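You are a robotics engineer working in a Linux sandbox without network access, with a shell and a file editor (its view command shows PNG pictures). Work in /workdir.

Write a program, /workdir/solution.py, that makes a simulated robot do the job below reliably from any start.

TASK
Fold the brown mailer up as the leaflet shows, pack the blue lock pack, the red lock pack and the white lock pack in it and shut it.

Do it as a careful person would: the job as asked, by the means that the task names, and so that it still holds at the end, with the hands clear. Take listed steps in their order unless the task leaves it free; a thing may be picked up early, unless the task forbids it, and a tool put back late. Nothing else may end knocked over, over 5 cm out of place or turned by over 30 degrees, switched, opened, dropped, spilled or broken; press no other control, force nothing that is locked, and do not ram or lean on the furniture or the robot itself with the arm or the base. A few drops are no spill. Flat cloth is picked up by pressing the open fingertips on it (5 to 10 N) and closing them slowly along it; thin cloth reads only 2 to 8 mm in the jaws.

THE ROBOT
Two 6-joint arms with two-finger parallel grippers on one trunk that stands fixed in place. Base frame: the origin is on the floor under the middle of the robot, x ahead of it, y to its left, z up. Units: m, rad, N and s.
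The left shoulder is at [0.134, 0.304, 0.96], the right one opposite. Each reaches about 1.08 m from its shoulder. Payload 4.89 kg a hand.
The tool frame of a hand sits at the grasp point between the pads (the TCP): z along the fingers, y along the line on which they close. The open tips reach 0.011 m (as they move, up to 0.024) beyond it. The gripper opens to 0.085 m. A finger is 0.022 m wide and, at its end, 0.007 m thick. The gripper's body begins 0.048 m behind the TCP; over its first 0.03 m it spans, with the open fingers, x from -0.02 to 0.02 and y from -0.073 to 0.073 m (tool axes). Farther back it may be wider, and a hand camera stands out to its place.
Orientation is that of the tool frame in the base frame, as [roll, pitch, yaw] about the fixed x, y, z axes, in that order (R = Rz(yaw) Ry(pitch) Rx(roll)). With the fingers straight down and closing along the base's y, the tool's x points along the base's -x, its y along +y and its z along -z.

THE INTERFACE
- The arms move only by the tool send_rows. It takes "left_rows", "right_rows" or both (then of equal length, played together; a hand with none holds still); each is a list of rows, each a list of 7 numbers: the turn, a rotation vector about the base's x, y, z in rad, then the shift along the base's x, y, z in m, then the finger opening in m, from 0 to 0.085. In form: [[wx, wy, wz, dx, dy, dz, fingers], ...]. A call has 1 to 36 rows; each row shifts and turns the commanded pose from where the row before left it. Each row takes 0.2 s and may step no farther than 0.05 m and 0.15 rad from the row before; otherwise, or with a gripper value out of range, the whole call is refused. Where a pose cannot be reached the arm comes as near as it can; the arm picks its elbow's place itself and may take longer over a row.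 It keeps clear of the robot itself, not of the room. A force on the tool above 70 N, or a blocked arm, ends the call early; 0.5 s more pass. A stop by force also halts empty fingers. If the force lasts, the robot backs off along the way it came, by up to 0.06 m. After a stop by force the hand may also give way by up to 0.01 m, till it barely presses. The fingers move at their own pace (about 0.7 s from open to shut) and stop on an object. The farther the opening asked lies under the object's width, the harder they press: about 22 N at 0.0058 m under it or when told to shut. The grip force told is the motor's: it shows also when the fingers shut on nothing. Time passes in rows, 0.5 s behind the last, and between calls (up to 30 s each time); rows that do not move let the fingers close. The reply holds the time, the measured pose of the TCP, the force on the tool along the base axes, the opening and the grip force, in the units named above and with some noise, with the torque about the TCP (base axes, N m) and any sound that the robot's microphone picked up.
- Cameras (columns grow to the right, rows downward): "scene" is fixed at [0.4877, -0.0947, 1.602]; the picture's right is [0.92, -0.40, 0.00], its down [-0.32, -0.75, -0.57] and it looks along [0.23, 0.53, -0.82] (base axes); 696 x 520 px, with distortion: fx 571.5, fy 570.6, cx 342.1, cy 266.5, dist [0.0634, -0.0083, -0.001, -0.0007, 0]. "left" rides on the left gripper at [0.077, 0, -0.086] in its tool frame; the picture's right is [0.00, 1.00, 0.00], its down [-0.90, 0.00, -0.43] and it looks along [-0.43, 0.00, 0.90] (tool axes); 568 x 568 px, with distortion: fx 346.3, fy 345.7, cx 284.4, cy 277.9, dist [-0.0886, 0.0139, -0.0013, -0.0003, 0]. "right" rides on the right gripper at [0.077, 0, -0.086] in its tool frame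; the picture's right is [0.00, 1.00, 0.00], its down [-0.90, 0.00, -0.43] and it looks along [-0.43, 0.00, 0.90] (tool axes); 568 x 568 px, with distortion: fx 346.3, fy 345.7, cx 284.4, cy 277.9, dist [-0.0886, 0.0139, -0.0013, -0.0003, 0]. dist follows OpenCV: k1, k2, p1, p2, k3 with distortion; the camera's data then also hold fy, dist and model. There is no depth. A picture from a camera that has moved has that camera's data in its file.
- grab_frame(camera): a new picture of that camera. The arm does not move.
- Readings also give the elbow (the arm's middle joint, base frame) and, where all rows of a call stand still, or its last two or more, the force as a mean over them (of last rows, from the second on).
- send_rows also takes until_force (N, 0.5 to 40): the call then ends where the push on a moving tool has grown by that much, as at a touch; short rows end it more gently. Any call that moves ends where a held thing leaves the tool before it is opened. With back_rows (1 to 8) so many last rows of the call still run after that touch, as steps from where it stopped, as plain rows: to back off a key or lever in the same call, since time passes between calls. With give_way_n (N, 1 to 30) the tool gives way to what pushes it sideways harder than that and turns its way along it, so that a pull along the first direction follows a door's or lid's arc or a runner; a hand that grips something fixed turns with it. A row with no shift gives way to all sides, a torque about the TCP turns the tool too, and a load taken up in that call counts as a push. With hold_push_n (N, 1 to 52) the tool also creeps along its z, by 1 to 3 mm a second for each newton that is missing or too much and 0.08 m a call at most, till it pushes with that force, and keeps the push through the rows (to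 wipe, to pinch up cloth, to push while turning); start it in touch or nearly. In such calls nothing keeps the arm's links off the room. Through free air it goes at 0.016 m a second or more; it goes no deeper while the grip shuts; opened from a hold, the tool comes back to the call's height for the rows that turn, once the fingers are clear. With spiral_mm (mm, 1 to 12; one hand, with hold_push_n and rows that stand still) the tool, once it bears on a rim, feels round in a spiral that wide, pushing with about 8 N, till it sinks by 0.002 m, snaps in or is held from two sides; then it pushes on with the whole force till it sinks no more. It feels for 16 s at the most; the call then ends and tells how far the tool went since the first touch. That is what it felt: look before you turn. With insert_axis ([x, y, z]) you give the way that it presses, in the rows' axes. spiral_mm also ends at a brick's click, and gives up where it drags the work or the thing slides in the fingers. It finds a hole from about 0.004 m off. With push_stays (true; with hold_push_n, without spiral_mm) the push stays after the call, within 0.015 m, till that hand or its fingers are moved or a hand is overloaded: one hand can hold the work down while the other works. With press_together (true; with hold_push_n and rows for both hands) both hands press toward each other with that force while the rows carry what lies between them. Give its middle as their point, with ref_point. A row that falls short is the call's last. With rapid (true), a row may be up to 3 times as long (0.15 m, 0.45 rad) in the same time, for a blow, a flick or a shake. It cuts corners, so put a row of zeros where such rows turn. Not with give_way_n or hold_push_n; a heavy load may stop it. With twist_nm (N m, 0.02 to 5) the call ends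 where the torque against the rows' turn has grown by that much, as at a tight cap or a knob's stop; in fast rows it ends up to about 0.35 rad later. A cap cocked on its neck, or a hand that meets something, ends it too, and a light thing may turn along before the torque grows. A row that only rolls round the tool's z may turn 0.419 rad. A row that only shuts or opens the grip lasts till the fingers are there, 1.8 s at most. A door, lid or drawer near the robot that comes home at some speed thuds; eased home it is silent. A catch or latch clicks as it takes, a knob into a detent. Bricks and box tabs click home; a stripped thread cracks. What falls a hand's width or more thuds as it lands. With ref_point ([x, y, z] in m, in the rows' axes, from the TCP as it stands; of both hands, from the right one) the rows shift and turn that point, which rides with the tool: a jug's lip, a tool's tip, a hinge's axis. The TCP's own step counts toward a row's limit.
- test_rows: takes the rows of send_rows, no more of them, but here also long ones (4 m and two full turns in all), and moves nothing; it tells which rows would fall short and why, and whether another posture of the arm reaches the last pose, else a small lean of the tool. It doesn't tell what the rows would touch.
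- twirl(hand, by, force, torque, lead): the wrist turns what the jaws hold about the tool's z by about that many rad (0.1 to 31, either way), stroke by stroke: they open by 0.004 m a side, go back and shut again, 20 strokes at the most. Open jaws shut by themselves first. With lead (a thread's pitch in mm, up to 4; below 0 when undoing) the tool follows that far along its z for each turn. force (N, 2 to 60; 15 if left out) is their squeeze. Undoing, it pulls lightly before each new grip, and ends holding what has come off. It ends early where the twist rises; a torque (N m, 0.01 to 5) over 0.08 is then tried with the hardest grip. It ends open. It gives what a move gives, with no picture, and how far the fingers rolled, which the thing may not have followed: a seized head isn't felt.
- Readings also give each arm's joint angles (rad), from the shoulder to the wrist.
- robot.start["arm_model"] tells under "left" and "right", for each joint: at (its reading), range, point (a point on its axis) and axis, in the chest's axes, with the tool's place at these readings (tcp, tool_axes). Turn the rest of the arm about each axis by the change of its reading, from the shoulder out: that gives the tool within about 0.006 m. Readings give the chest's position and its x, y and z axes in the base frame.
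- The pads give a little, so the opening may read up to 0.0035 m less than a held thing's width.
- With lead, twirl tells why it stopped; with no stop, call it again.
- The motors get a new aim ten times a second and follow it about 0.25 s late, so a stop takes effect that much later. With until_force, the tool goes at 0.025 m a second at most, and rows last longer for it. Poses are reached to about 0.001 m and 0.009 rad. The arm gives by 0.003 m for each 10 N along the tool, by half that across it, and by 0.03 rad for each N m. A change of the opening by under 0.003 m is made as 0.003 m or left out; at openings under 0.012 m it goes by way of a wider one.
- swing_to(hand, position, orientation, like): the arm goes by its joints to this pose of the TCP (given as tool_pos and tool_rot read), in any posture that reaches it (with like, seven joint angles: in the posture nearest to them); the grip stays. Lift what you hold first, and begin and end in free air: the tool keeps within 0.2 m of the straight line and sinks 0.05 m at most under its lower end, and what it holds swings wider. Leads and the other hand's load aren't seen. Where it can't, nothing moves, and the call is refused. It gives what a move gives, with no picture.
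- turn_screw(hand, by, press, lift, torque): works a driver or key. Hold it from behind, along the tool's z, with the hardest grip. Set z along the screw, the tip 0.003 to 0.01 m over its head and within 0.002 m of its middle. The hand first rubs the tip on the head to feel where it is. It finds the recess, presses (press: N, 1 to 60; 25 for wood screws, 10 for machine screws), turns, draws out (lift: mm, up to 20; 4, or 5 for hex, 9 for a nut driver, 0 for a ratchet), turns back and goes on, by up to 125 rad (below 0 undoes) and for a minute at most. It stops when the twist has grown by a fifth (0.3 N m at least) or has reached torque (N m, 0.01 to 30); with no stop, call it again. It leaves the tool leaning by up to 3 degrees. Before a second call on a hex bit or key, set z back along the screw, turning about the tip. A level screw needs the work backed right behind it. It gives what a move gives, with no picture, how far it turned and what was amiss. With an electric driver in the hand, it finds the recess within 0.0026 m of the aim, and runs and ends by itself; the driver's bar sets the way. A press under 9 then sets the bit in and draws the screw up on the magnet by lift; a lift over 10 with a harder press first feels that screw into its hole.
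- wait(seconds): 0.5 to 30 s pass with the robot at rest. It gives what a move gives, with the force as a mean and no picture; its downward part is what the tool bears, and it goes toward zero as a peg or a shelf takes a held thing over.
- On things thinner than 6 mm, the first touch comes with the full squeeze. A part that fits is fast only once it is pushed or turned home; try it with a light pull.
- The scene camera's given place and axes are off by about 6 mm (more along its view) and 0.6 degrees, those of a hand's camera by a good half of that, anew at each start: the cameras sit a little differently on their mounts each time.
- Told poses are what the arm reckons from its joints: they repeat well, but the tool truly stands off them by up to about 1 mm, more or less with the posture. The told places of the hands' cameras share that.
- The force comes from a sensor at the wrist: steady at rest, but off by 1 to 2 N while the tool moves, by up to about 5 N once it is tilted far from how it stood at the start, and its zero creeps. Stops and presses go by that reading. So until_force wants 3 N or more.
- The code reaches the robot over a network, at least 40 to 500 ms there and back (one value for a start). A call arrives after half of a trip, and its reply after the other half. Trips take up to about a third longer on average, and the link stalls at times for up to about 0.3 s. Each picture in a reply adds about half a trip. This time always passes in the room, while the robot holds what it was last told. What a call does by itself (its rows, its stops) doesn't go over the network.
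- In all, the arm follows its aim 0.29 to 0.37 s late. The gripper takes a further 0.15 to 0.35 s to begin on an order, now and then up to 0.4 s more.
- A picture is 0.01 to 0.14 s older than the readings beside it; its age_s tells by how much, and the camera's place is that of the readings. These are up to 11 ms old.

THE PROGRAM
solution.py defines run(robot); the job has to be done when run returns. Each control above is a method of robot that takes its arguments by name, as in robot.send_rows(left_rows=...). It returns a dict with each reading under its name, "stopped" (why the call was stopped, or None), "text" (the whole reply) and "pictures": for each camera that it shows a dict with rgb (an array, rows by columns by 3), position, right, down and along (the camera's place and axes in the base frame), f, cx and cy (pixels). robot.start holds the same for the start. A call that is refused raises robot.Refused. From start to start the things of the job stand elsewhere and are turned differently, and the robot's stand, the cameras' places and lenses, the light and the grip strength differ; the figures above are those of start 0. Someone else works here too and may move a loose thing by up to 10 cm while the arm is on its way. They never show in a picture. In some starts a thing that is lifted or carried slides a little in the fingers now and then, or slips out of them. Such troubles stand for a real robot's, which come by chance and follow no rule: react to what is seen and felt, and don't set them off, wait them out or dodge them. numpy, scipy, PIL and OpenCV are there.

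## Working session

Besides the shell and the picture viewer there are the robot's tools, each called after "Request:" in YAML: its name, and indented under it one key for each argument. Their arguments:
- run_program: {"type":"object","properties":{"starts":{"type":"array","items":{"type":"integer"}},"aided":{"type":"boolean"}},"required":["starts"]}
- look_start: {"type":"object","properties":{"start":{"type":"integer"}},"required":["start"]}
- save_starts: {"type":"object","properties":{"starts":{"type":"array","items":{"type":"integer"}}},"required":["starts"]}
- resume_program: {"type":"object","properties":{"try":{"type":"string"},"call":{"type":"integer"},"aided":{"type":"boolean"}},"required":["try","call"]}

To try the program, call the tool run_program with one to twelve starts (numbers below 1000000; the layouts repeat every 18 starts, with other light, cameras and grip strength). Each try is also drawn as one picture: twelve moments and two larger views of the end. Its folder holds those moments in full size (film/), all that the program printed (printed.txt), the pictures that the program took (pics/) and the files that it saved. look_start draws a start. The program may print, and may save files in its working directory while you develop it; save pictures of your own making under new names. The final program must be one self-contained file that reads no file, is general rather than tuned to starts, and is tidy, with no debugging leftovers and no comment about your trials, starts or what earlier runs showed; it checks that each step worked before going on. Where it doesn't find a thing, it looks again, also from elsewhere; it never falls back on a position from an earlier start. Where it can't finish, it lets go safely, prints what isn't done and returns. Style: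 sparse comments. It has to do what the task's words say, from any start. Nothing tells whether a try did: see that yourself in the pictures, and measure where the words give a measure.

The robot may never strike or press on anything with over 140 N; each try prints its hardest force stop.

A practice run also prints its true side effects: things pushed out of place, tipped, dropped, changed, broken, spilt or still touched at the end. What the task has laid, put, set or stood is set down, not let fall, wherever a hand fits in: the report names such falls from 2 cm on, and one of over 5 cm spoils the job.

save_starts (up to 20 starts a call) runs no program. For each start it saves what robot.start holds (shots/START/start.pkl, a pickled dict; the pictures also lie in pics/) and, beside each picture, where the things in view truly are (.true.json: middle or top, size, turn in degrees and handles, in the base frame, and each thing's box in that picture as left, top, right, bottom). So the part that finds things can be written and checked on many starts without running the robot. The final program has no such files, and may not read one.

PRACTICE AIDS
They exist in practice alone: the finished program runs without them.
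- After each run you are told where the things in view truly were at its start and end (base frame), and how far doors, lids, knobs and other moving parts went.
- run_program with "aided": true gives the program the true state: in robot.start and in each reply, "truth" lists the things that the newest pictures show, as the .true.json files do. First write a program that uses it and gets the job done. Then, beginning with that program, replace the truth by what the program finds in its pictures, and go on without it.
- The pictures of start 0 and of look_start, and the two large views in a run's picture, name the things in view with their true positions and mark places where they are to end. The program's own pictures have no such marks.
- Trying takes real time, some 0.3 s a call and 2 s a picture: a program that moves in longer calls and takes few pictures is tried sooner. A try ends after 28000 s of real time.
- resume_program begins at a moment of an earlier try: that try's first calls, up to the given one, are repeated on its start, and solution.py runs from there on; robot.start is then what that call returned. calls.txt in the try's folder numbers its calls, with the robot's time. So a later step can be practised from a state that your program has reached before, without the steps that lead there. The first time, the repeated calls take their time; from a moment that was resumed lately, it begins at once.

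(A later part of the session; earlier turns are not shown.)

Request:
run_program:
  starts: [110,111,112,113,114,115,116,117,118,119,121,122]
  aided: false

```text
start 110: the program ran to its end; ended at 1093 s after 447 calls; force stops 0; side effects: none; picture: runs/057_start110/film.png
truly, at the start (base frame, m): brown mailer middle [0.718, 0.323, 0.741], turned -89.0 degrees; blue lock pack middle [0.888, 0.533, 0.751], turned 10.0 degrees; brown mailer inside top [0.722, 0.323, 0.743], turned -89.0 degrees; red lock pack middle [0.863, 0.027, 0.751], turned -157.0 degrees; white lock pack middle [0.794, 0.117, 0.751], turned 163.0 degrees; brown mailer left front ear middle [0.647, 0.426, 0.741], turned to -0.0 degrees (shut 90.0, open 0.0); brown mailer left inner wall middle [0.715, 0.488, 0.741], turned to 0.0 degrees (shut 90.0, open 0.0); brown mailer left wall top middle [0.715, 0.462, 0.741], turned to 0.0 degrees (shut 90.0, open 0.0); brown mailer left outer wall middle [0.716, 0.435, 0.741], turned to -0.0 degrees (shut 90.0, open 0.0); black rotor middle [0.667, -0.085, 0.749], turned -78.0 degrees; brown mailer front wall middle [0.648, 0.322, 0.741], turned to 0.0 degrees (shut 90.0, open 0.0); brown mailer left back ear middle [0.784, 0.429, 0.741], turned to 0.0 degrees (shut 90.0, open 0.0); white baffle ring middle [0.677, -0.22, 0.746], turned -90.0 degrees; round metal liner middle [0.797, -0.095, 0.748], turned -90.0 degrees; brown mailer back wall middle [0.788, 0.324, 0.741], turned to -0.0 degrees (shut 90.0, open 0.0); brown mailer left lid wing middle [0.855, 0.419, 0.741], turned to 0.0 degrees (shut 90.0, open 0.0)
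truly, at the end (base frame, m): brown mailer middle [0.638, 0.325, 0.741], turned -90.0 degrees; brown mailer inside top [0.642, 0.325, 0.743], turned -90.0 degrees; brown mailer right wall top middle [0.638, 0.24, 0.788], turned to 93.9 degrees (shut 90.0, open 0.0); brown mailer left wall top middle [0.639, 0.411, 0.788], turned to 94.7 degrees (shut 90.0, open 0.0); brown mailer lid middle [0.639, 0.325, 0.786], turned to 91.5 degrees (shut 90.0, open 0.0); brown mailer right lid wing middle [0.638, 0.249, 0.77], turned to 93.1 degrees (shut 90.0, open 0.0); brown mailer left lid wing middle [0.64, 0.401, 0.77], turned to 95.5 degrees (shut 90.0, open 0.0); brown mailer right inner wall middle [0.638, 0.244, 0.765], turned to 85.2 degrees (shut 90.0, open 0.0); brown mailer right outer wall middle [0.638, 0.237, 0.765], turned to 89.4 degrees (shut 90.0, open 0.0); brown mailer left inner wall middle [0.639, 0.407, 0.765], turned to 84.4 degrees (shut 90.0, open 0.0); brown mailer right front ear middle [0.611, 0.241, 0.764], turned to 89.5 degrees (shut 90.0, open 0.0); brown mailer left outer wall middle [0.639, 0.414, 0.765], turned to 89.4 degrees (shut 90.0, open 0.0); brown mailer left front ear middle [0.612, 0.411, 0.764], turned to 89.3 degrees (shut 90.0, open 0.0); brown mailer tuck flap middle [0.595, 0.326, 0.764], turned to 87.9 degrees (shut 90.0, open 0.0); brown mailer front wall middle [0.592, 0.326, 0.765], turned to 89.3 degrees (shut 90.0, open 0.0); brown mailer back wall middle [0.684, 0.325, 0.765], turned to 91.1 degrees (shut 90.0, open 0.0)
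truly, parts that move: brown mailer left front ear turns from 90 (shut) to 0 (open) degrees: -0 at the start, -65.6 to 157.4 on the way, 89.3 at the end; brown mailer left inner wall turns from 90 (shut) to 0 (open) degrees: 0 at the start, 0 to 100.4 on the way, 84.4 at the end; brown mailer left wall top turns from 90 (shut) to 0 (open) degrees: 0 at the start, 0 to 99.3 on the way, 94.7 at the end; brown mailer left outer wall turns from 90 (shut) to 0 (open) degrees: -0 at the start, -0.1 to 90.7 on the way, 89.4 at the end; brown mailer front wall turns from 90 (shut) to 0 (open) degrees: 0 at the start, 0 to 156.5 on the way, 89.3 at the end; brown mailer left back ear turns from 90 (shut) to 0 (open) degrees: 0 at the start, -63.2 to 161.3 on the way, 89.4 at the end; brown mailer back wall turns from 90 (shut) to 0 (open) degrees: -0 at the start, -0 to 155.9 on the way, 91.1 at the end; brown mailer left lid wing turns from 90 (shut) to 0 (open) degrees: 0 at the start, 0 to 162.3 on the way, 95.5 at the end
The mailer is folded, packed and shut.

start 111: the program ran to its end; ended at 1218 s after 454 calls; force stops 0; side effects: none; picture: runs/057_start111/film.png
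truly, at the start (base frame, m): brown mailer middle [0.685, 0.381, 0.741], turned -106.0 degrees; blue lock pack middle [0.686, 0.636, 0.751], turned 92.0 degrees; brown mailer inside top [0.689, 0.38, 0.743], turned -106.0 degrees; red lock pack middle [0.858, 0.132, 0.751], turned 82.0 degrees; white lock pack middle [0.734, 0.122, 0.751], turned -166.0 degrees; black rotor middle [0.667, -0.035, 0.749], turned -78.0 degrees; white baffle ring middle [0.677, -0.17, 0.746], turned -90.0 degrees; brown mailer front wall middle [0.618, 0.4, 0.741], turned to 0.0 degrees (shut 90.0, open 0.0); brown mailer left front ear middle [0.647, 0.5, 0.741], turned to -0.0 degrees (shut 90.0, open 0.0); brown mailer right front ear middle [0.591, 0.299, 0.741], turned to -0.0 degrees (shut 90.0, open 0.0); round metal liner middle [0.797, -0.045, 0.748], turned -90.0 degrees; brown mailer right inner wall middle [0.64, 0.222, 0.741], turned to 0.0 degrees (shut 90.0, open 0.0); brown mailer right wall top middle [0.647, 0.247, 0.741], turned to 0.0 degrees (shut 90.0, open 0.0); clear drum middle [0.827, -0.19, 0.78], turned -90.0 degrees; brown mailer left outer wall middle [0.715, 0.489, 0.741], turned to -0.0 degrees (shut 90.0, open 0.0); brown mailer left wall top middle [0.722, 0.514, 0.741], turned to 0.0 degrees (shut 90.0, open 0.0)
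truly, at the end (base frame, m): brown mailer middle [0.639, 0.361, 0.741], turned -90.0 degrees; brown mailer right wall top middle [0.639, 0.276, 0.788], turned to 93.8 degrees (shut 90.0, open 0.0); brown mailer left wall top middle [0.64, 0.446, 0.788], turned to 94.4 degrees (shut 90.0, open 0.0); brown mailer lid middle [0.64, 0.361, 0.786], turned to 91.5 degrees (shut 90.0, open 0.0); brown mailer right lid wing middle [0.639, 0.285, 0.77], turned to 93.8 degrees (shut 90.0, open 0.0); brown mailer left lid wing middle [0.64, 0.436, 0.77], turned to 95.3 degrees (shut 90.0, open 0.0); brown mailer right inner wall middle [0.639, 0.28, 0.765], turned to 85.3 degrees (shut 90.0, open 0.0); brown mailer right outer wall middle [0.639, 0.272, 0.765], turned to 89.4 degrees (shut 90.0, open 0.0); brown mailer left inner wall middle [0.64, 0.442, 0.765], turned to 84.7 degrees (shut 90.0, open 0.0); brown mailer right front ear middle [0.612, 0.276, 0.764], turned to 89.4 degrees (shut 90.0, open 0.0); brown mailer left outer wall middle [0.64, 0.449, 0.765], turned to 89.4 degrees (shut 90.0, open 0.0); brown mailer left front ear middle [0.612, 0.446, 0.764], turned to 89.3 degrees (shut 90.0, open 0.0); brown mailer tuck flap middle [0.595, 0.361, 0.764], turned to 87.9 degrees (shut 90.0, open 0.0); brown mailer front wall middle [0.592, 0.361, 0.765], turned to 89.3 degrees (shut 90.0, open 0.0); brown mailer back wall middle [0.685, 0.361, 0.765], turned to 91.1 degrees (shut 90.0, open 0.0); black rotor middle [0.667, -0.035, 0.749], turned -78.0 degrees
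truly, parts that move: brown mailer front wall turns from 90 (shut) to 0 (open) degrees: 0 at the start, 0 to 154.9 on the way, 89.3 at the end; brown mailer left front ear turns from 90 (shut) to 0 (open) degrees: -0 at the start, -60.6 to 156.2 on the way, 89.3 at the end; brown mailer right front ear turns from 90 (shut) to 0 (open) degrees: -0 at the start, -60.6 to 112.1 on the way, 89.4 at the end; brown mailer right inner wall turns from 90 (shut) to 0 (open) degrees: 0 at the start, 0 to 109.4 on the way, 85.3 at the end; brown mailer right wall top turns from 90 (shut) to 0 (open) degrees: 0 at the start, 0 to 94 on the way, 93.8 at the end; brown mailer left outer wall turns from 90 (shut) to 0 (open) degrees: -0 at the start, -0.2 to 90.7 on the way, 89.4 at the end; brown mailer left wall top turns from 90 (shut) to 0 (open) degrees: 0 at the start, 0 to 99.4 on the way, 94.4 at the end; brown mailer right outer wall turns from 90 (shut) to 0 (open) degrees: -0 at the start, -0 to 92.4 on the way, 89.4 at the end
The mailer is folded, packed and shut.

start 112: the program ran to its end; ended at 1240 s after 452 calls; force stops 0; side effects: none; picture: runs/057_start112/film.png
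truly, at the start (base frame, m): brown mailer middle [0.749, 0.363, 0.741], turned 129.0 degrees; blue lock pack middle [0.835, 0.676, 0.751], turned 10.0 degrees; brown mailer inside top [0.746, 0.361, 0.743], turned 129.0 degrees; red lock pack middle [0.79, 0.009, 0.751], turned 37.0 degrees; white lock pack middle [0.752, 0.118, 0.751], turned 116.0 degrees; black rotor middle [0.667, -0.085, 0.749], turned -78.0 degrees; white baffle ring middle [0.677, -0.22, 0.746], turned -90.0 degrees; round metal liner middle [0.797, -0.095, 0.748], turned -90.0 degrees; brown mailer tuck flap middle [0.59, 0.236, 0.741], turned to -0.0 degrees (shut 90.0, open 0.0); brown mailer left lid wing middle [0.699, 0.203, 0.741], turned to 0.0 degrees (shut 90.0, open 0.0); brown mailer right inner wall middle [0.645, 0.492, 0.741], turned to 0.0 degrees (shut 90.0, open 0.0); brown mailer right wall top middle [0.662, 0.472, 0.741], turned to 0.0 degrees (shut 90.0, open 0.0); brown mailer lid middle [0.641, 0.277, 0.741], turned to -0.0 degrees (shut 90.0, open 0.0); brown mailer right outer wall middle [0.679, 0.451, 0.741], turned to -0.0 degrees (shut 90.0, open 0.0); brown mailer right back ear middle [0.63, 0.402, 0.741], turned to 0.0 degrees (shut 90.0, open 0.0); brown mailer left back ear middle [0.761, 0.239, 0.741], turned to 0.0 degrees (shut 90.0, open 0.0)
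truly, at the end (base frame, m): brown mailer middle [0.636, 0.362, 0.741], turned -87.0 degrees; brown mailer left wall top middle [0.631, 0.447, 0.788], turned to 94.5 degrees (shut 90.0, open 0.0); brown mailer right wall top middle [0.641, 0.277, 0.788], turned to 93.9 degrees (shut 90.0, open 0.0); brown mailer lid middle [0.636, 0.362, 0.786], turned to 91.5 degrees (shut 90.0, open 0.0); brown mailer left lid wing middle [0.632, 0.438, 0.77], turned to 93.3 degrees (shut 90.0, open 0.0); brown mailer right lid wing middle [0.641, 0.288, 0.77], turned to 98.2 degrees (shut 90.0, open 0.0); brown mailer left inner wall middle [0.631, 0.443, 0.765], turned to 84.7 degrees (shut 90.0, open 0.0); brown mailer left outer wall middle [0.631, 0.45, 0.765], turned to 89.4 degrees (shut 90.0, open 0.0); brown mailer right inner wall middle [0.64, 0.281, 0.765], turned to 85.2 degrees (shut 90.0, open 0.0); brown mailer right front ear middle [0.613, 0.276, 0.764], turned to 89.3 degrees (shut 90.0, open 0.0); brown mailer right outer wall middle [0.641, 0.274, 0.765], turned to 89.4 degrees (shut 90.0, open 0.0); brown mailer left front ear middle [0.604, 0.446, 0.764], turned to 89.3 degrees (shut 90.0, open 0.0); brown mailer front wall middle [0.589, 0.359, 0.765], turned to 89.3 degrees (shut 90.0, open 0.0); brown mailer tuck flap middle [0.592, 0.359, 0.764], turned to 87.9 degrees (shut 90.0, open 0.0); brown mailer back wall middle [0.682, 0.365, 0.765], turned to 91.1 degrees (shut 90.0, open 0.0); pivot pin middle [0.729, 0.782, 0.77], turned 90.0 degrees
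truly, parts that move: brown mailer tuck flap turns from 90 (shut) to 0 (open) degrees: -0 at the start, -1.2 to 113.6 on the way, 87.9 at the end; brown mailer left lid wing turns from 90 (shut) to 0 (open) degrees: 0 at the start, 0 to 158.3 on the way, 93.3 at the end; brown mailer right inner wall turns from 90 (shut) to 0 (open) degrees: 0 at the start, 0 to 109.8 on the way, 85.2 at the end; brown mailer right wall top turns from 90 (shut) to 0 (open) degrees: 0 at the start, 0 to 94.3 on the way, 93.9 at the end; brown mailer lid turns from 90 (shut) to 0 (open) degrees: -0 at the start, -43 to 91.5 on the way, 91.5 at the end; brown mailer right outer wall turns from 90 (shut) to 0 (open) degrees: -0 at the start, -0 to 91.3 on the way, 89.4 at the end; brown mailer right back ear turns from 90 (shut) to 0 (open) degrees: 0 at the start, -61.9 to 158.4 on the way, 90 at the end; brown mailer left back ear turns from 90 (shut) to 0 (open) degrees: 0 at the start, -61.9 to 160.8 on the way, 89.4 at the end
The mailer is folded, packed and shut.

start 113: the program ran to its end; ended at 1194 s after 468 calls; force stops 0; side effects: none; picture: runs/057_start113/film.png
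truly, at the start (base frame, m): brown mailer middle [0.72, 0.39, 0.741], turned -77.0 degrees; blue lock pack middle [0.803, 0.596, 0.751], turned 151.0 degrees; brown mailer inside top [0.724, 0.391, 0.743], turned -77.0 degrees; red lock pack middle [0.691, 0.117, 0.751], turned -94.0 degrees; white lock pack middle [0.862, 0.104, 0.751], turned 145.0 degrees; brown mailer left front ear middle [0.629, 0.476, 0.741], turned to -0.0 degrees (shut 90.0, open 0.0); brown mailer left inner wall middle [0.682, 0.55, 0.741], turned to 0.0 degrees (shut 90.0, open 0.0); brown mailer left wall top middle [0.688, 0.525, 0.741], turned to 0.0 degrees (shut 90.0, open 0.0); brown mailer left outer wall middle [0.694, 0.499, 0.741], turned to -0.0 degrees (shut 90.0, open 0.0); black rotor middle [0.667, -0.085, 0.749], turned -78.0 degrees; brown mailer left back ear middle [0.763, 0.507, 0.741], turned to 0.0 degrees (shut 90.0, open 0.0); brown mailer front wall middle [0.652, 0.374, 0.741], turned to 0.0 degrees (shut 90.0, open 0.0); pivot pin middle [0.729, 0.782, 0.77], turned 90.0 degrees; steel press lever middle [0.649, 0.832, 0.755], turned -172.0 degrees; red lever ball middle [0.782, 0.78, 0.773], turned 90.0 degrees; white baffle ring middle [0.677, -0.22, 0.746], turned -90.0 degrees
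truly, at the end (base frame, m): brown mailer middle [0.642, 0.36, 0.741], turned -90.0 degrees; brown mailer inside top [0.646, 0.36, 0.743], turned -90.0 degrees; brown mailer left wall top middle [0.642, 0.446, 0.788], turned to 94.5 degrees (shut 90.0, open 0.0); brown mailer right wall top middle [0.642, 0.275, 0.788], turned to 93.5 degrees (shut 90.0, open 0.0); brown mailer lid middle [0.643, 0.36, 0.786], turned to 91.5 degrees (shut 90.0, open 0.0); brown mailer left lid wing middle [0.643, 0.436, 0.77], turned to 96.0 degrees (shut 90.0, open 0.0); brown mailer right lid wing middle [0.643, 0.285, 0.77], turned to 94.9 degrees (shut 90.0, open 0.0); brown mailer left inner wall middle [0.642, 0.442, 0.765], turned to 84.6 degrees (shut 90.0, open 0.0); brown mailer left front ear middle [0.615, 0.446, 0.764], turned to 89.3 degrees (shut 90.0, open 0.0); brown mailer left outer wall middle [0.642, 0.449, 0.765], turned to 89.4 degrees (shut 90.0, open 0.0); brown mailer right outer wall middle [0.642, 0.272, 0.765], turned to 89.4 degrees (shut 90.0, open 0.0); brown mailer right inner wall middle [0.642, 0.279, 0.765], turned to 85.6 degrees (shut 90.0, open 0.0); brown mailer right front ear middle [0.615, 0.275, 0.764], turned to 89.3 degrees (shut 90.0, open 0.0); brown mailer front wall middle [0.595, 0.361, 0.765], turned to 89.1 degrees (shut 90.0, open 0.0); brown mailer tuck flap middle [0.598, 0.36, 0.764], turned to 87.9 degrees (shut 90.0, open 0.0); brown mailer back wall middle [0.688, 0.36, 0.765], turned to 91.4 degrees (shut 90.0, open 0.0)
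truly, parts that move: brown mailer left front ear turns from 90 (shut) to 0 (open) degrees: -0 at the start, -66.5 to 158.3 on the way, 89.3 at the end; brown mailer left inner wall turns from 90 (shut) to 0 (open) degrees: 0 at the start, 0 to 108.8 on the way, 84.6 at the end; brown mailer left wall top turns from 90 (shut) to 0 (open) degrees: 0 at the start, 0 to 99.3 on the way, 94.5 at the end; brown mailer left outer wall turns from 90 (shut) to 0 (open) degrees: -0 at the start, -0.1 to 90.7 on the way, 89.4 at the end; brown mailer left back ear turns from 90 (shut) to 0 (open) degrees: 0 at the start, -62.6 to 160.1 on the way, 89.4 at the end; brown mailer front wall turns from 90 (shut) to 0 (open) degrees: 0 at the start, 0 to 156.9 on the way, 89.1 at the end; brown mailer right front ear turns from 90 (shut) to 0 (open) degrees: -0 at the start, -66.5 to 158.2 on the way, 89.3 at the end; brown mailer right inner wall turns from 90 (shut) to 0 (open) degrees: 0 at the start, 0 to 109.2 on the way, 85.6 at the end
The mailer is folded, packed and shut.

start 114: the program ran to its end; ended at 1269 s after 441 calls; force stops 0; side effects: none; picture: runs/057_start114/film.png
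truly, at the start (base frame, m): brown mailer middle [0.72, -0.356, 0.741], turned -122.0 degrees; blue lock pack middle [0.803, -0.062, 0.751], turned 107.0 degrees; brown mailer inside top [0.723, -0.358, 0.743], turned -122.0 degrees; red lock pack middle [0.752, -0.64, 0.751], turned -12.0 degrees; white lock pack middle [0.838, -0.621, 0.751], turned -159.0 degrees; brown mailer right inner wall middle [0.632, -0.496, 0.741], turned to 0.0 degrees (shut 90.0, open 0.0); steel press lever middle [0.649, 0.083, 0.755], turned -172.0 degrees; brown mailer right wall top middle [0.646, -0.474, 0.741], turned to 0.0 degrees (shut 90.0, open 0.0); pivot pin middle [0.729, 0.033, 0.77], turned 90.0 degrees; brown mailer right outer wall middle [0.66, -0.451, 0.741], turned to -0.0 degrees (shut 90.0, open 0.0); brown mailer right front ear middle [0.606, -0.408, 0.741], turned to -0.0 degrees (shut 90.0, open 0.0); black rotor middle [0.667, -0.835, 0.749], turned -78.0 degrees; black thumb nut middle [0.733, 0.1, 0.766], turned 90.0 degrees; brown mailer right back ear middle [0.722, -0.481, 0.741], turned to 0.0 degrees (shut 90.0, open 0.0); red lever ball middle [0.782, 0.03, 0.773], turned 90.0 degrees; black thumb nut middle [0.733, 0.155, 0.766], turned 90.0 degrees
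truly, at the end (base frame, m): brown mailer middle [0.642, -0.361, 0.741], turned -91.0 degrees; brown mailer right wall top middle [0.64, -0.447, 0.788], turned to 94.5 degrees (shut 90.0, open 0.0); brown mailer left wall top middle [0.643, -0.276, 0.788], turned to 93.9 degrees (shut 90.0, open 0.0); brown mailer lid middle [0.643, -0.361, 0.786], turned to 91.5 degrees (shut 90.0, open 0.0); brown mailer right lid wing middle [0.641, -0.437, 0.77], turned to 93.9 degrees (shut 90.0, open 0.0); brown mailer left lid wing middle [0.644, -0.285, 0.77], turned to 93.7 degrees (shut 90.0, open 0.0); brown mailer right inner wall middle [0.64, -0.443, 0.765], turned to 84.7 degrees (shut 90.0, open 0.0); brown mailer right outer wall middle [0.64, -0.45, 0.765], turned to 89.4 degrees (shut 90.0, open 0.0); brown mailer right front ear middle [0.613, -0.446, 0.764], turned to 89.4 degrees (shut 90.0, open 0.0); brown mailer left inner wall middle [0.643, -0.28, 0.765], turned to 85.2 degrees (shut 90.0, open 0.0); brown mailer left outer wall middle [0.643, -0.273, 0.765], turned to 89.4 degrees (shut 90.0, open 0.0); brown mailer left front ear middle [0.616, -0.276, 0.764], turned to 89.3 degrees (shut 90.0, open 0.0); brown mailer tuck flap middle [0.598, -0.361, 0.764], turned to 87.9 degrees (shut 90.0, open 0.0); brown mailer front wall middle [0.595, -0.36, 0.765], turned to 89.3 degrees (shut 90.0, open 0.0); brown mailer back wall middle [0.688, -0.362, 0.765], turned to 91.1 degrees (shut 90.0, open 0.0); pivot pin middle [0.729, 0.033, 0.77], turned 90.0 degrees
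truly, parts that move: brown mailer right inner wall turns from 90 (shut) to 0 (open) degrees: 0 at the start, 0 to 108.4 on the way, 84.7 at the end; brown mailer right wall top turns from 90 (shut) to 0 (open) degrees: 0 at the start, 0 to 95 on the way, 94.5 at the end; brown mailer right outer wall turns from 90 (shut) to 0 (open) degrees: -0 at the start, -0.2 to 92.1 on the way, 89.4 at the end; brown mailer right front ear turns from 90 (shut) to 0 (open) degrees: -0 at the start, -52.9 to 162.1 on the way, 89.4 at the end; brown mailer right back ear turns from 90 (shut) to 0 (open) degrees: 0 at the start, -62.4 to 158.9 on the way, 89.4 at the end; brown mailer right lid wing turns from 90 (shut) to 0 (open) degrees: 0 at the start, 0 to 158.9 on the way, 93.9 at the end; brown mailer front wall turns from 90 (shut) to 0 (open) degrees: 0 at the start, 0 to 152.5 on the way, 89.3 at the end; brown mailer left front ear turns from 90 (shut) to 0 (open) degrees: -0 at the start, -52.9 to 158.1 on the way, 89.3 at the end
The mailer is folded, packed and shut.

start 115: the program ran to its end; ended at 1071 s after 459 calls; force stops 0; side effects: none; picture: runs/057_start115/film.png
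truly, at the start (base frame, m): brown mailer middle [0.708, 0.392, 0.741], turned -118.0 degrees; blue lock pack middle [0.904, 0.606, 0.751], turned -155.0 degrees; brown mailer inside top [0.711, 0.39, 0.743], turned -118.0 degrees; red lock pack middle [0.809, 0.154, 0.751], turned 105.0 degrees; white lock pack middle [0.793, 0.064, 0.751], turned -61.0 degrees; black rotor middle [0.667, -0.035, 0.749], turned -78.0 degrees; brown mailer front wall middle [0.647, 0.426, 0.741], turned to 0.0 degrees (shut 90.0, open 0.0); brown mailer right front ear middle [0.598, 0.333, 0.741], turned to -0.0 degrees (shut 90.0, open 0.0); brown mailer left front ear middle [0.698, 0.517, 0.741], turned to -0.0 degrees (shut 90.0, open 0.0); white baffle ring middle [0.677, -0.17, 0.746], turned -90.0 degrees; brown mailer right outer wall middle [0.654, 0.294, 0.741], turned to -0.0 degrees (shut 90.0, open 0.0); brown mailer right wall top middle [0.642, 0.27, 0.741], turned to 0.0 degrees (shut 90.0, open 0.0); brown mailer left outer wall middle [0.761, 0.491, 0.741], turned to -0.0 degrees (shut 90.0, open 0.0); round metal liner middle [0.797, -0.045, 0.748], turned -90.0 degrees; brown mailer right inner wall middle [0.629, 0.247, 0.741], turned to 0.0 degrees (shut 90.0, open 0.0); brown mailer left wall top middle [0.774, 0.514, 0.741], turned to 0.0 degrees (shut 90.0, open 0.0)
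truly, at the end (base frame, m): brown mailer middle [0.637, 0.356, 0.741], turned -93.0 degrees; brown mailer inside top [0.641, 0.356, 0.743], turned -93.0 degrees; brown mailer right wall top middle [0.633, 0.271, 0.788], turned to 93.8 degrees (shut 90.0, open 0.0); brown mailer left wall top middle [0.641, 0.441, 0.788], turned to 94.5 degrees (shut 90.0, open 0.0); brown mailer lid middle [0.637, 0.356, 0.786], turned to 91.5 degrees (shut 90.0, open 0.0); brown mailer right lid wing middle [0.634, 0.281, 0.77], turned to 97.5 degrees (shut 90.0, open 0.0); brown mailer left lid wing middle [0.641, 0.431, 0.77], turned to 95.8 degrees (shut 90.0, open 0.0); brown mailer right inner wall middle [0.633, 0.275, 0.765], turned to 85.3 degrees (shut 90.0, open 0.0); brown mailer right outer wall middle [0.632, 0.267, 0.765], turned to 89.4 degrees (shut 90.0, open 0.0); brown mailer left inner wall middle [0.641, 0.437, 0.765], turned to 84.6 degrees (shut 90.0, open 0.0); brown mailer left outer wall middle [0.641, 0.444, 0.765], turned to 89.4 degrees (shut 90.0, open 0.0); brown mailer left front ear middle [0.614, 0.442, 0.764], turned to 89.3 degrees (shut 90.0, open 0.0); brown mailer right front ear middle [0.606, 0.272, 0.764], turned to 89.3 degrees (shut 90.0, open 0.0); brown mailer front wall middle [0.59, 0.358, 0.765], turned to 89.3 degrees (shut 90.0, open 0.0); brown mailer tuck flap middle [0.593, 0.358, 0.764], turned to 87.9 degrees (shut 90.0, open 0.0); brown mailer back wall middle [0.683, 0.354, 0.765], turned to 91.2 degrees (shut 90.0, open 0.0)
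truly, parts that move: brown mailer front wall turns from 90 (shut) to 0 (open) degrees: 0 at the start, 0 to 156.2 on the way, 89.3 at the end; brown mailer right front ear turns from 90 (shut) to 0 (open) degrees: -0 at the start, -64.6 to 158.3 on the way, 89.3 at the end; brown mailer left front ear turns from 90 (shut) to 0 (open) degrees: -0 at the start, -64.6 to 156.5 on the way, 89.3 at the end; brown mailer right outer wall turns from 90 (shut) to 0 (open) degrees: -0 at the start, -0 to 91.2 on the way, 89.4 at the end; brown mailer right wall top turns from 90 (shut) to 0 (open) degrees: 0 at the start, 0 to 94 on the way, 93.8 at the end; brown mailer left outer wall turns from 90 (shut) to 0 (open) degrees: -0 at the start, -0.1 to 90.7 on the way, 89.4 at the end; brown mailer right inner wall turns from 90 (shut) to 0 (open) degrees: 0 at the start, 0 to 109.7 on the way, 85.3 at the end; brown mailer left wall top turns from 90 (shut) to 0 (open) degrees: 0 at the start, 0 to 99.4 on the way, 94.5 at the end
The mailer is folded, packed and shut.

start 116: the program ran to its end; ended at 1204 s after 489 calls; force stops 0; side effects: none; picture: runs/057_start116/film.png
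truly, at the start (base frame, m): brown mailer middle [0.698, 0.365, 0.741], turned -62.0 degrees; blue lock pack middle [0.77, 0.621, 0.751], turned -116.0 degrees; brown mailer inside top [0.702, 0.367, 0.743], turned -62.0 degrees; red lock pack middle [0.677, 0.097, 0.751], turned 90.0 degrees; white lock pack middle [0.846, 0.156, 0.751], turned -170.0 degrees; black rotor middle [0.667, 0.015, 0.749], turned -78.0 degrees; brown mailer left inner wall middle [0.62, 0.51, 0.741], turned to 0.0 degrees (shut 90.0, open 0.0); brown mailer left wall top middle [0.632, 0.487, 0.741], turned to 0.0 degrees (shut 90.0, open 0.0); white baffle ring middle [0.677, -0.12, 0.746], turned -90.0 degrees; brown mailer left front ear middle [0.588, 0.424, 0.741], turned to -0.0 degrees (shut 90.0, open 0.0); brown mailer left outer wall middle [0.645, 0.464, 0.741], turned to -0.0 degrees (shut 90.0, open 0.0); brown mailer left back ear middle [0.709, 0.49, 0.741], turned to 0.0 degrees (shut 90.0, open 0.0); round metal liner middle [0.797, 0.005, 0.748], turned -90.0 degrees; clear drum middle [0.827, -0.14, 0.78], turned -90.0 degrees; brown mailer left lid wing middle [0.776, 0.513, 0.741], turned to 0.0 degrees (shut 90.0, open 0.0); brown mailer front wall middle [0.637, 0.332, 0.741], turned to 0.0 degrees (shut 90.0, open 0.0)
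truly, at the end (base frame, m): brown mailer middle [0.638, 0.375, 0.741], turned -88.0 degrees; brown mailer inside top [0.642, 0.375, 0.743], turned -88.0 degrees; brown mailer right wall top middle [0.642, 0.29, 0.788], turned to 93.8 degrees (shut 90.0, open 0.0); brown mailer left wall top middle [0.635, 0.46, 0.788], turned to 94.4 degrees (shut 90.0, open 0.0); brown mailer lid middle [0.639, 0.375, 0.786], turned to 91.5 degrees (shut 90.0, open 0.0); brown mailer right lid wing middle [0.642, 0.3, 0.77], turned to 95.1 degrees (shut 90.0, open 0.0); brown mailer left lid wing middle [0.636, 0.45, 0.77], turned to 98.2 degrees (shut 90.0, open 0.0); brown mailer right inner wall middle [0.642, 0.294, 0.765], turned to 85.4 degrees (shut 90.0, open 0.0); brown mailer right outer wall middle [0.642, 0.286, 0.765], turned to 89.4 degrees (shut 90.0, open 0.0); brown mailer left inner wall middle [0.635, 0.456, 0.765], turned to 84.7 degrees (shut 90.0, open 0.0); brown mailer left outer wall middle [0.635, 0.463, 0.765], turned to 89.4 degrees (shut 90.0, open 0.0); brown mailer right front ear middle [0.615, 0.289, 0.764], turned to 89.4 degrees (shut 90.0, open 0.0); brown mailer left front ear middle [0.608, 0.459, 0.764], turned to 89.3 degrees (shut 90.0, open 0.0); brown mailer front wall middle [0.592, 0.373, 0.765], turned to 89.3 degrees (shut 90.0, open 0.0); brown mailer tuck flap middle [0.595, 0.373, 0.764], turned to 87.9 degrees (shut 90.0, open 0.0); brown mailer back wall middle [0.684, 0.377, 0.765], turned to 91.2 degrees (shut 90.0, open 0.0)
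truly, parts that move: brown mailer left inner wall turns from 90 (shut) to 0 (open) degrees: 0 at the start, 0 to 109.4 on the way, 84.7 at the end; brown mailer left wall top turns from 90 (shut) to 0 (open) degrees: 0 at the start, 0 to 99.3 on the way, 94.4 at the end; brown mailer left front ear turns from 90 (shut) to 0 (open) degrees: -0 at the start, -58.7 to 156.8 on the way, 89.3 at the end; brown mailer left outer wall turns from 90 (shut) to 0 (open) degrees: -0 at the start, -0.1 to 90.7 on the way, 89.4 at the end; brown mailer left back ear turns from 90 (shut) to 0 (open) degrees: 0 at the start, -68.5 to 160.7 on the way, 89.3 at the end; brown mailer left lid wing turns from 90 (shut) to 0 (open) degrees: 0 at the start, 0 to 166.7 on the way, 98.2 at the end; brown mailer front wall turns from 90 (shut) to 0 (open) degrees: 0 at the start, 0 to 154.4 on the way, 89.3 at the end; brown mailer right front ear turns from 90 (shut) to 0 (open) degrees: -0 at the start, -58.7 to 102.5 on the way, 89.4 at the end
pack the red lock pack: the red pack is not in the fingers
The mailer is folded, packed and shut.

start 117: the program ran to its end; ended at 1201 s after 444 calls; force stops 0; side effects: none; picture: runs/057_start117/film.png
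truly, at the start (base frame, m): brown mailer middle [0.676, 0.362, 0.741], turned -111.0 degrees; blue lock pack middle [0.882, 0.507, 0.751], turned -107.0 degrees; brown mailer inside top [0.68, 0.361, 0.743], turned -111.0 degrees; red lock pack middle [0.8, 0.132, 0.751], turned 79.0 degrees; white lock pack middle [0.639, 0.108, 0.751], turned -134.0 degrees; black rotor middle [0.667, -0.035, 0.749], turned -78.0 degrees; white baffle ring middle [0.677, -0.17, 0.746], turned -90.0 degrees; brown mailer left front ear middle [0.65, 0.484, 0.741], turned to -0.0 degrees (shut 90.0, open 0.0); round metal liner middle [0.797, -0.045, 0.748], turned -90.0 degrees; brown mailer right inner wall middle [0.617, 0.208, 0.741], turned to 0.0 degrees (shut 90.0, open 0.0); brown mailer front wall middle [0.611, 0.387, 0.741], turned to 0.0 degrees (shut 90.0, open 0.0); brown mailer left outer wall middle [0.717, 0.467, 0.741], turned to -0.0 degrees (shut 90.0, open 0.0); brown mailer left wall top middle [0.726, 0.492, 0.741], turned to 0.0 degrees (shut 90.0, open 0.0); brown mailer right wall top middle [0.627, 0.233, 0.741], turned to -0.0 degrees (shut 90.0, open 0.0); brown mailer left inner wall middle [0.735, 0.516, 0.741], turned to 0.0 degrees (shut 90.0, open 0.0); clear drum middle [0.827, -0.19, 0.78], turned -90.0 degrees
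truly, at the end (base frame, m): brown mailer middle [0.637, 0.362, 0.741], turned -90.0 degrees; brown mailer right wall top middle [0.636, 0.277, 0.788], turned to 93.9 degrees (shut 90.0, open 0.0); brown mailer left wall top middle [0.637, 0.448, 0.788], turned to 94.4 degrees (shut 90.0, open 0.0); brown mailer lid middle [0.637, 0.362, 0.786], turned to 91.5 degrees (shut 90.0, open 0.0); brown mailer right lid wing middle [0.637, 0.287, 0.77], turned to 95.0 degrees (shut 90.0, open 0.0); brown mailer left lid wing middle [0.638, 0.438, 0.77], turned to 94.9 degrees (shut 90.0, open 0.0); brown mailer right inner wall middle [0.636, 0.281, 0.765], turned to 85.2 degrees (shut 90.0, open 0.0); brown mailer right outer wall middle [0.636, 0.274, 0.765], turned to 89.4 degrees (shut 90.0, open 0.0); brown mailer left inner wall middle [0.637, 0.444, 0.765], turned to 84.7 degrees (shut 90.0, open 0.0); brown mailer left outer wall middle [0.637, 0.451, 0.765], turned to 89.4 degrees (shut 90.0, open 0.0); brown mailer right front ear middle [0.609, 0.277, 0.764], turned to 89.4 degrees (shut 90.0, open 0.0); brown mailer left front ear middle [0.61, 0.448, 0.764], turned to 89.4 degrees (shut 90.0, open 0.0); brown mailer front wall middle [0.59, 0.363, 0.765], turned to 89.3 degrees (shut 90.0, open 0.0); brown mailer tuck flap middle [0.593, 0.362, 0.764], turned to 87.9 degrees (shut 90.0, open 0.0); brown mailer back wall middle [0.683, 0.362, 0.765], turned to 91.1 degrees (shut 90.0, open 0.0); black rotor middle [0.667, -0.035, 0.749], turned -78.0 degrees
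truly, parts that move: brown mailer left front ear turns from 90 (shut) to 0 (open) degrees: -0 at the start, -66.7 to 158.8 on the way, 89.4 at the end; brown mailer right inner wall turns from 90 (shut) to 0 (open) degrees: 0 at the start, 0 to 108.4 on the way, 85.2 at the end; brown mailer front wall turns from 90 (shut) to 0 (open) degrees: 0 at the start, 0 to 157.2 on the way, 89.3 at the end; brown mailer left outer wall turns from 90 (shut) to 0 (open) degrees: -0 at the start, -0.2 to 90.7 on the way, 89.4 at the end; brown mailer left wall top turns from 90 (shut) to 0 (open) degrees: 0 at the start, 0 to 99.2 on the way, 94.4 at the end; brown mailer right wall top turns from 90 (shut) to 0 (open) degrees: -0 at the start, -0 to 94 on the way, 93.9 at the end; brown mailer left inner wall turns from 90 (shut) to 0 (open) degrees: 0 at the start, 0 to 109.4 on the way, 84.7 at the end; brown mailer right back ear turns from 90 (shut) to 0 (open) degrees: 0 at the start, -62.8 to 160.7 on the way, 89.4 at the end
The mailer is folded, packed and shut.

start 118: the program ran to its end; ended at 1264 s after 470 calls; force stops 0; side effects: none; picture: runs/057_start118/film.png
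truly, at the start (base frame, m): brown mailer middle [0.665, 0.336, 0.741], turned -101.0 degrees; blue lock pack middle [0.829, 0.575, 0.751], turned -55.0 degrees; brown mailer inside top [0.669, 0.335, 0.743], turned -101.0 degrees; red lock pack middle [0.794, 0.07, 0.751], turned 123.0 degrees; white lock pack middle [0.931, 0.016, 0.751], turned -49.0 degrees; brown mailer left front ear middle [0.617, 0.452, 0.741], turned to -0.0 degrees (shut 90.0, open 0.0); brown mailer front wall middle [0.596, 0.349, 0.741], turned to 0.0 degrees (shut 90.0, open 0.0); black rotor middle [0.667, -0.085, 0.749], turned -78.0 degrees; brown mailer left outer wall middle [0.686, 0.446, 0.741], turned to -0.0 degrees (shut 90.0, open 0.0); brown mailer left wall top middle [0.691, 0.473, 0.741], turned to 0.0 degrees (shut 90.0, open 0.0); brown mailer right inner wall middle [0.634, 0.174, 0.741], turned to 0.0 degrees (shut 90.0, open 0.0); brown mailer left inner wall middle [0.696, 0.498, 0.741], turned to 0.0 degrees (shut 90.0, open 0.0); brown mailer right wall top middle [0.639, 0.2, 0.741], turned to 0.0 degrees (shut 90.0, open 0.0); brown mailer right front ear middle [0.578, 0.246, 0.741], turned to -0.0 degrees (shut 90.0, open 0.0); brown mailer right outer wall middle [0.644, 0.226, 0.741], turned to -0.0 degrees (shut 90.0, open 0.0); white baffle ring middle [0.677, -0.22, 0.746], turned -90.0 degrees
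truly, at the end (base frame, m): brown mailer middle [0.637, 0.341, 0.741], turned -89.0 degrees; brown mailer right wall top middle [0.639, 0.256, 0.788], turned to 93.8 degrees (shut 90.0, open 0.0); brown mailer left wall top middle [0.635, 0.426, 0.788], turned to 94.5 degrees (shut 90.0, open 0.0); brown mailer lid middle [0.638, 0.341, 0.786], turned to 91.5 degrees (shut 90.0, open 0.0); brown mailer left lid wing middle [0.636, 0.416, 0.77], turned to 97.6 degrees (shut 90.0, open 0.0); brown mailer right lid wing middle [0.64, 0.266, 0.77], turned to 97.4 degrees (shut 90.0, open 0.0); brown mailer right inner wall middle [0.639, 0.26, 0.765], turned to 85.3 degrees (shut 90.0, open 0.0); brown mailer left inner wall middle [0.635, 0.422, 0.765], turned to 84.6 degrees (shut 90.0, open 0.0); brown mailer right outer wall middle [0.639, 0.252, 0.765], turned to 89.4 degrees (shut 90.0, open 0.0); brown mailer left outer wall middle [0.635, 0.429, 0.765], turned to 89.4 degrees (shut 90.0, open 0.0); brown mailer right front ear middle [0.612, 0.255, 0.764], turned to 89.4 degrees (shut 90.0, open 0.0); brown mailer left front ear middle [0.608, 0.425, 0.764], turned to 89.3 degrees (shut 90.0, open 0.0); brown mailer front wall middle [0.59, 0.34, 0.765], turned to 89.3 degrees (shut 90.0, open 0.0); brown mailer tuck flap middle [0.594, 0.34, 0.764], turned to 88.0 degrees (shut 90.0, open 0.0); brown mailer back wall middle [0.683, 0.342, 0.765], turned to 91.1 degrees (shut 90.0, open 0.0); black rotor middle [0.667, -0.085, 0.749], turned -78.0 degrees
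truly, parts that move: brown mailer left front ear turns from 90 (shut) to 0 (open) degrees: -0 at the start, -65.3 to 158.2 on the way, 89.3 at the end; brown mailer front wall turns from 90 (shut) to 0 (open) degrees: 0 at the start, 0 to 157 on the way, 89.3 at the end; brown mailer left outer wall turns from 90 (shut) to 0 (open) degrees: -0 at the start, -0.1 to 90.7 on the way, 89.4 at the end; brown mailer left wall top turns from 90 (shut) to 0 (open) degrees: 0 at the start, 0 to 99.5 on the way, 94.5 at the end; brown mailer right inner wall turns from 90 (shut) to 0 (open) degrees: 0 at the start, 0 to 104.2 on the way, 85.3 at the end; brown mailer left inner wall turns from 90 (shut) to 0 (open) degrees: 0 at the start, 0 to 100.3 on the way, 84.6 at the end; brown mailer right wall top turns from 90 (shut) to 0 (open) degrees: 0 at the start, 0 to 94.1 on the way, 93.8 at the end; brown mailer right front ear turns from 90 (shut) to 0 (open) degrees: -0 at the start, -65.3 to 160.8 on the way, 89.4 at the end
pack the white lock pack: the left hand was stopped: stopped in row 3 (left hand): the force on the tool changed by as much as was asked; the commanded pose now lies on the row's line, as far along as the tool got
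The mailer is folded, packed and shut.

start 119: the program ran to its end; ended at 1236 s after 495 calls; force stops 0; side effects: none; picture: runs/057_start119/film.png
truly, at the start (base frame, m): brown mailer middle [0.747, -0.244, 0.741], turned -95.0 degrees; blue lock pack middle [0.935, -0.078, 0.751], turned 172.0 degrees; brown mailer inside top [0.751, -0.245, 0.743], turned -95.0 degrees; red lock pack middle [0.59, -0.411, 0.751], turned -164.0 degrees; white lock pack middle [0.657, -0.486, 0.751], turned 38.0 degrees; black rotor middle [0.447, -0.496, 0.749], turned -123.0 degrees; round metal liner middle [0.532, -0.595, 0.748], turned -135.0 degrees; brown mailer right front ear middle [0.669, -0.342, 0.741], turned to -0.0 degrees (shut 90.0, open 0.0); brown mailer right inner wall middle [0.732, -0.408, 0.741], turned to 0.0 degrees (shut 90.0, open 0.0); brown mailer right wall top middle [0.734, -0.382, 0.741], turned to 0.0 degrees (shut 90.0, open 0.0); brown mailer right outer wall middle [0.737, -0.356, 0.741], turned to -0.0 degrees (shut 90.0, open 0.0); brown mailer left front ear middle [0.689, -0.134, 0.741], turned to -0.0 degrees (shut 90.0, open 0.0); brown mailer left inner wall middle [0.763, -0.08, 0.741], turned to 0.0 degrees (shut 90.0, open 0.0); brown mailer front wall middle [0.678, -0.238, 0.741], turned to 0.0 degrees (shut 90.0, open 0.0); brown mailer left wall top middle [0.761, -0.106, 0.741], turned to -0.0 degrees (shut 90.0, open 0.0); clear drum middle [0.45, -0.719, 0.78], turned -135.0 degrees
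truly, at the end (base frame, m): brown mailer middle [0.707, -0.2, 0.741], turned -123.0 degrees; brown mailer inside top [0.71, -0.202, 0.743], turned -123.0 degrees; brown mailer left wall top middle [0.753, -0.128, 0.788], turned to 94.7 degrees (shut 90.0, open 0.0); brown mailer right wall top middle [0.661, -0.272, 0.788], turned to 93.9 degrees (shut 90.0, open 0.0); brown mailer lid middle [0.707, -0.2, 0.786], turned to 91.5 degrees (shut 90.0, open 0.0); brown mailer left lid wing middle [0.748, -0.137, 0.77], turned to 97.2 degrees (shut 90.0, open 0.0); brown mailer right lid wing middle [0.666, -0.264, 0.77], turned to 94.3 degrees (shut 90.0, open 0.0); brown mailer left outer wall middle [0.754, -0.125, 0.765], turned to 89.4 degrees (shut 90.0, open 0.0); brown mailer left inner wall middle [0.751, -0.131, 0.765], turned to 84.4 degrees (shut 90.0, open 0.0); brown mailer right front ear middle [0.638, -0.257, 0.764], turned to 89.3 degrees (shut 90.0, open 0.0); brown mailer right inner wall middle [0.663, -0.269, 0.765], turned to 85.2 degrees (shut 90.0, open 0.0); brown mailer right outer wall middle [0.659, -0.275, 0.765], turned to 89.4 degrees (shut 90.0, open 0.0); brown mailer front wall middle [0.667, -0.175, 0.765], turned to 89.3 degrees (shut 90.0, open 0.0); brown mailer tuck flap middle [0.67, -0.177, 0.764], turned to 87.9 degrees (shut 90.0, open 0.0); brown mailer back wall middle [0.745, -0.225, 0.765], turned to 91.2 degrees (shut 90.0, open 0.0); black rotor middle [0.447, -0.496, 0.749], turned -123.0 degrees
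truly, parts that move: brown mailer right front ear turns from 90 (shut) to 0 (open) degrees: -0 at the start, -64.4 to 101.7 on the way, 89.3 at the end; brown mailer right inner wall turns from 90 (shut) to 0 (open) degrees: 0 at the start, 0 to 109.7 on the way, 85.2 at the end; brown mailer right wall top turns from 90 (shut) to 0 (open) degrees: 0 at the start, 0 to 94.2 on the way, 93.9 at the end; brown mailer right outer wall turns from 90 (shut) to 0 (open) degrees: -0 at the start, -0 to 91.7 on the way, 89.4 at the end; brown mailer left front ear turns from 90 (shut) to 0 (open) degrees: -0 at the start, -64.4 to 158.7 on the way, 89.4 at the end; brown mailer left inner wall turns from 90 (shut) to 0 (open) degrees: 0 at the start, 0 to 109 on the way, 84.4 at the end; brown mailer front wall turns from 90 (shut) to 0 (open) degrees: 0 at the start, 0 to 156.6 on the way, 89.3 at the end; brown mailer left wall top turns from 90 (shut) to 0 (open) degrees: -0 at the start, -0 to 99.4 on the way, 94.7 at the end
pack the white lock pack: the white pack is not in the fingers
The mailer is folded, packed and shut.

start 121: the program ran to its end; ended at 310 s after 121 calls; force stops 0; side effects: none; picture: runs/057_start121/film.png
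truly, at the start (base frame, m): brown mailer middle [0.84, -0.271, 0.741], turned 22.0 degrees; blue lock pack middle [1.009, -0.033, 0.751], turned 115.0 degrees; brown mailer inside top [0.838, -0.268, 0.743], turned 22.0 degrees; red lock pack middle [0.596, -0.307, 0.751], turned 130.0 degrees; white lock pack middle [0.737, -0.522, 0.751], turned -144.0 degrees; black rotor middle [0.518, -0.426, 0.749], turned -123.0 degrees; white baffle ring middle [0.429, -0.528, 0.746], turned -135.0 degrees; round metal liner middle [0.602, -0.525, 0.748], turned -135.0 degrees; brown mailer tuck flap middle [0.764, -0.083, 0.741], turned to -0.0 degrees (shut 90.0, open 0.0); brown mailer left inner wall middle [0.687, -0.333, 0.741], turned to 0.0 degrees (shut 90.0, open 0.0); brown mailer left lid wing middle [0.701, -0.177, 0.741], turned to 0.0 degrees (shut 90.0, open 0.0); brown mailer left wall top middle [0.711, -0.323, 0.741], turned to 0.0 degrees (shut 90.0, open 0.0); clear drum middle [0.521, -0.648, 0.78], turned -135.0 degrees; brown mailer lid middle [0.788, -0.143, 0.741], turned to -0.0 degrees (shut 90.0, open 0.0); brown mailer left outer wall middle [0.736, -0.313, 0.741], turned to -0.0 degrees (shut 90.0, open 0.0); brown mailer left back ear middle [0.717, -0.247, 0.741], turned to 0.0 degrees (shut 90.0, open 0.0)
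truly, at the end (base frame, m): brown mailer middle [0.84, -0.271, 0.741], turned 22.0 degrees; blue lock pack middle [0.895, -0.027, 0.751], turned 115.0 degrees; brown mailer inside top [0.838, -0.268, 0.743], turned 22.0 degrees; red lock pack middle [0.596, -0.307, 0.751], turned 130.0 degrees; white lock pack middle [0.737, -0.522, 0.751], turned -144.0 degrees; brown mailer right lid wing middle [0.875, -0.107, 0.741], turned to 0.0 degrees (shut 90.0, open 0.0); brown mailer tuck flap middle [0.764, -0.083, 0.741], turned to -0.0 degrees (shut 90.0, open 0.0); brown mailer lid middle [0.788, -0.143, 0.741], turned to -0.0 degrees (shut 90.0, open 0.0); brown mailer right back ear middle [0.911, -0.169, 0.741], turned to 0.0 degrees (shut 90.0, open 0.0); brown mailer back wall middle [0.813, -0.206, 0.741], turned to -0.0 degrees (shut 90.0, open 0.0); brown mailer left lid wing middle [0.701, -0.177, 0.741], turned to 0.0 degrees (shut 90.0, open 0.0); brown mailer right outer wall middle [0.944, -0.23, 0.741], turned to -0.0 degrees (shut 90.0, open 0.0); brown mailer right wall top middle [0.968, -0.22, 0.741], turned to 0.0 degrees (shut 90.0, open 0.0); brown mailer right inner wall middle [0.993, -0.21, 0.741], turned to 0.0 degrees (shut 90.0, open 0.0); brown mailer left back ear middle [0.717, -0.247, 0.741], turned to 0.0 degrees (shut 90.0, open 0.0); brown mailer right front ear middle [0.962, -0.296, 0.741], turned to -0.0 degrees (shut 90.0, open 0.0)
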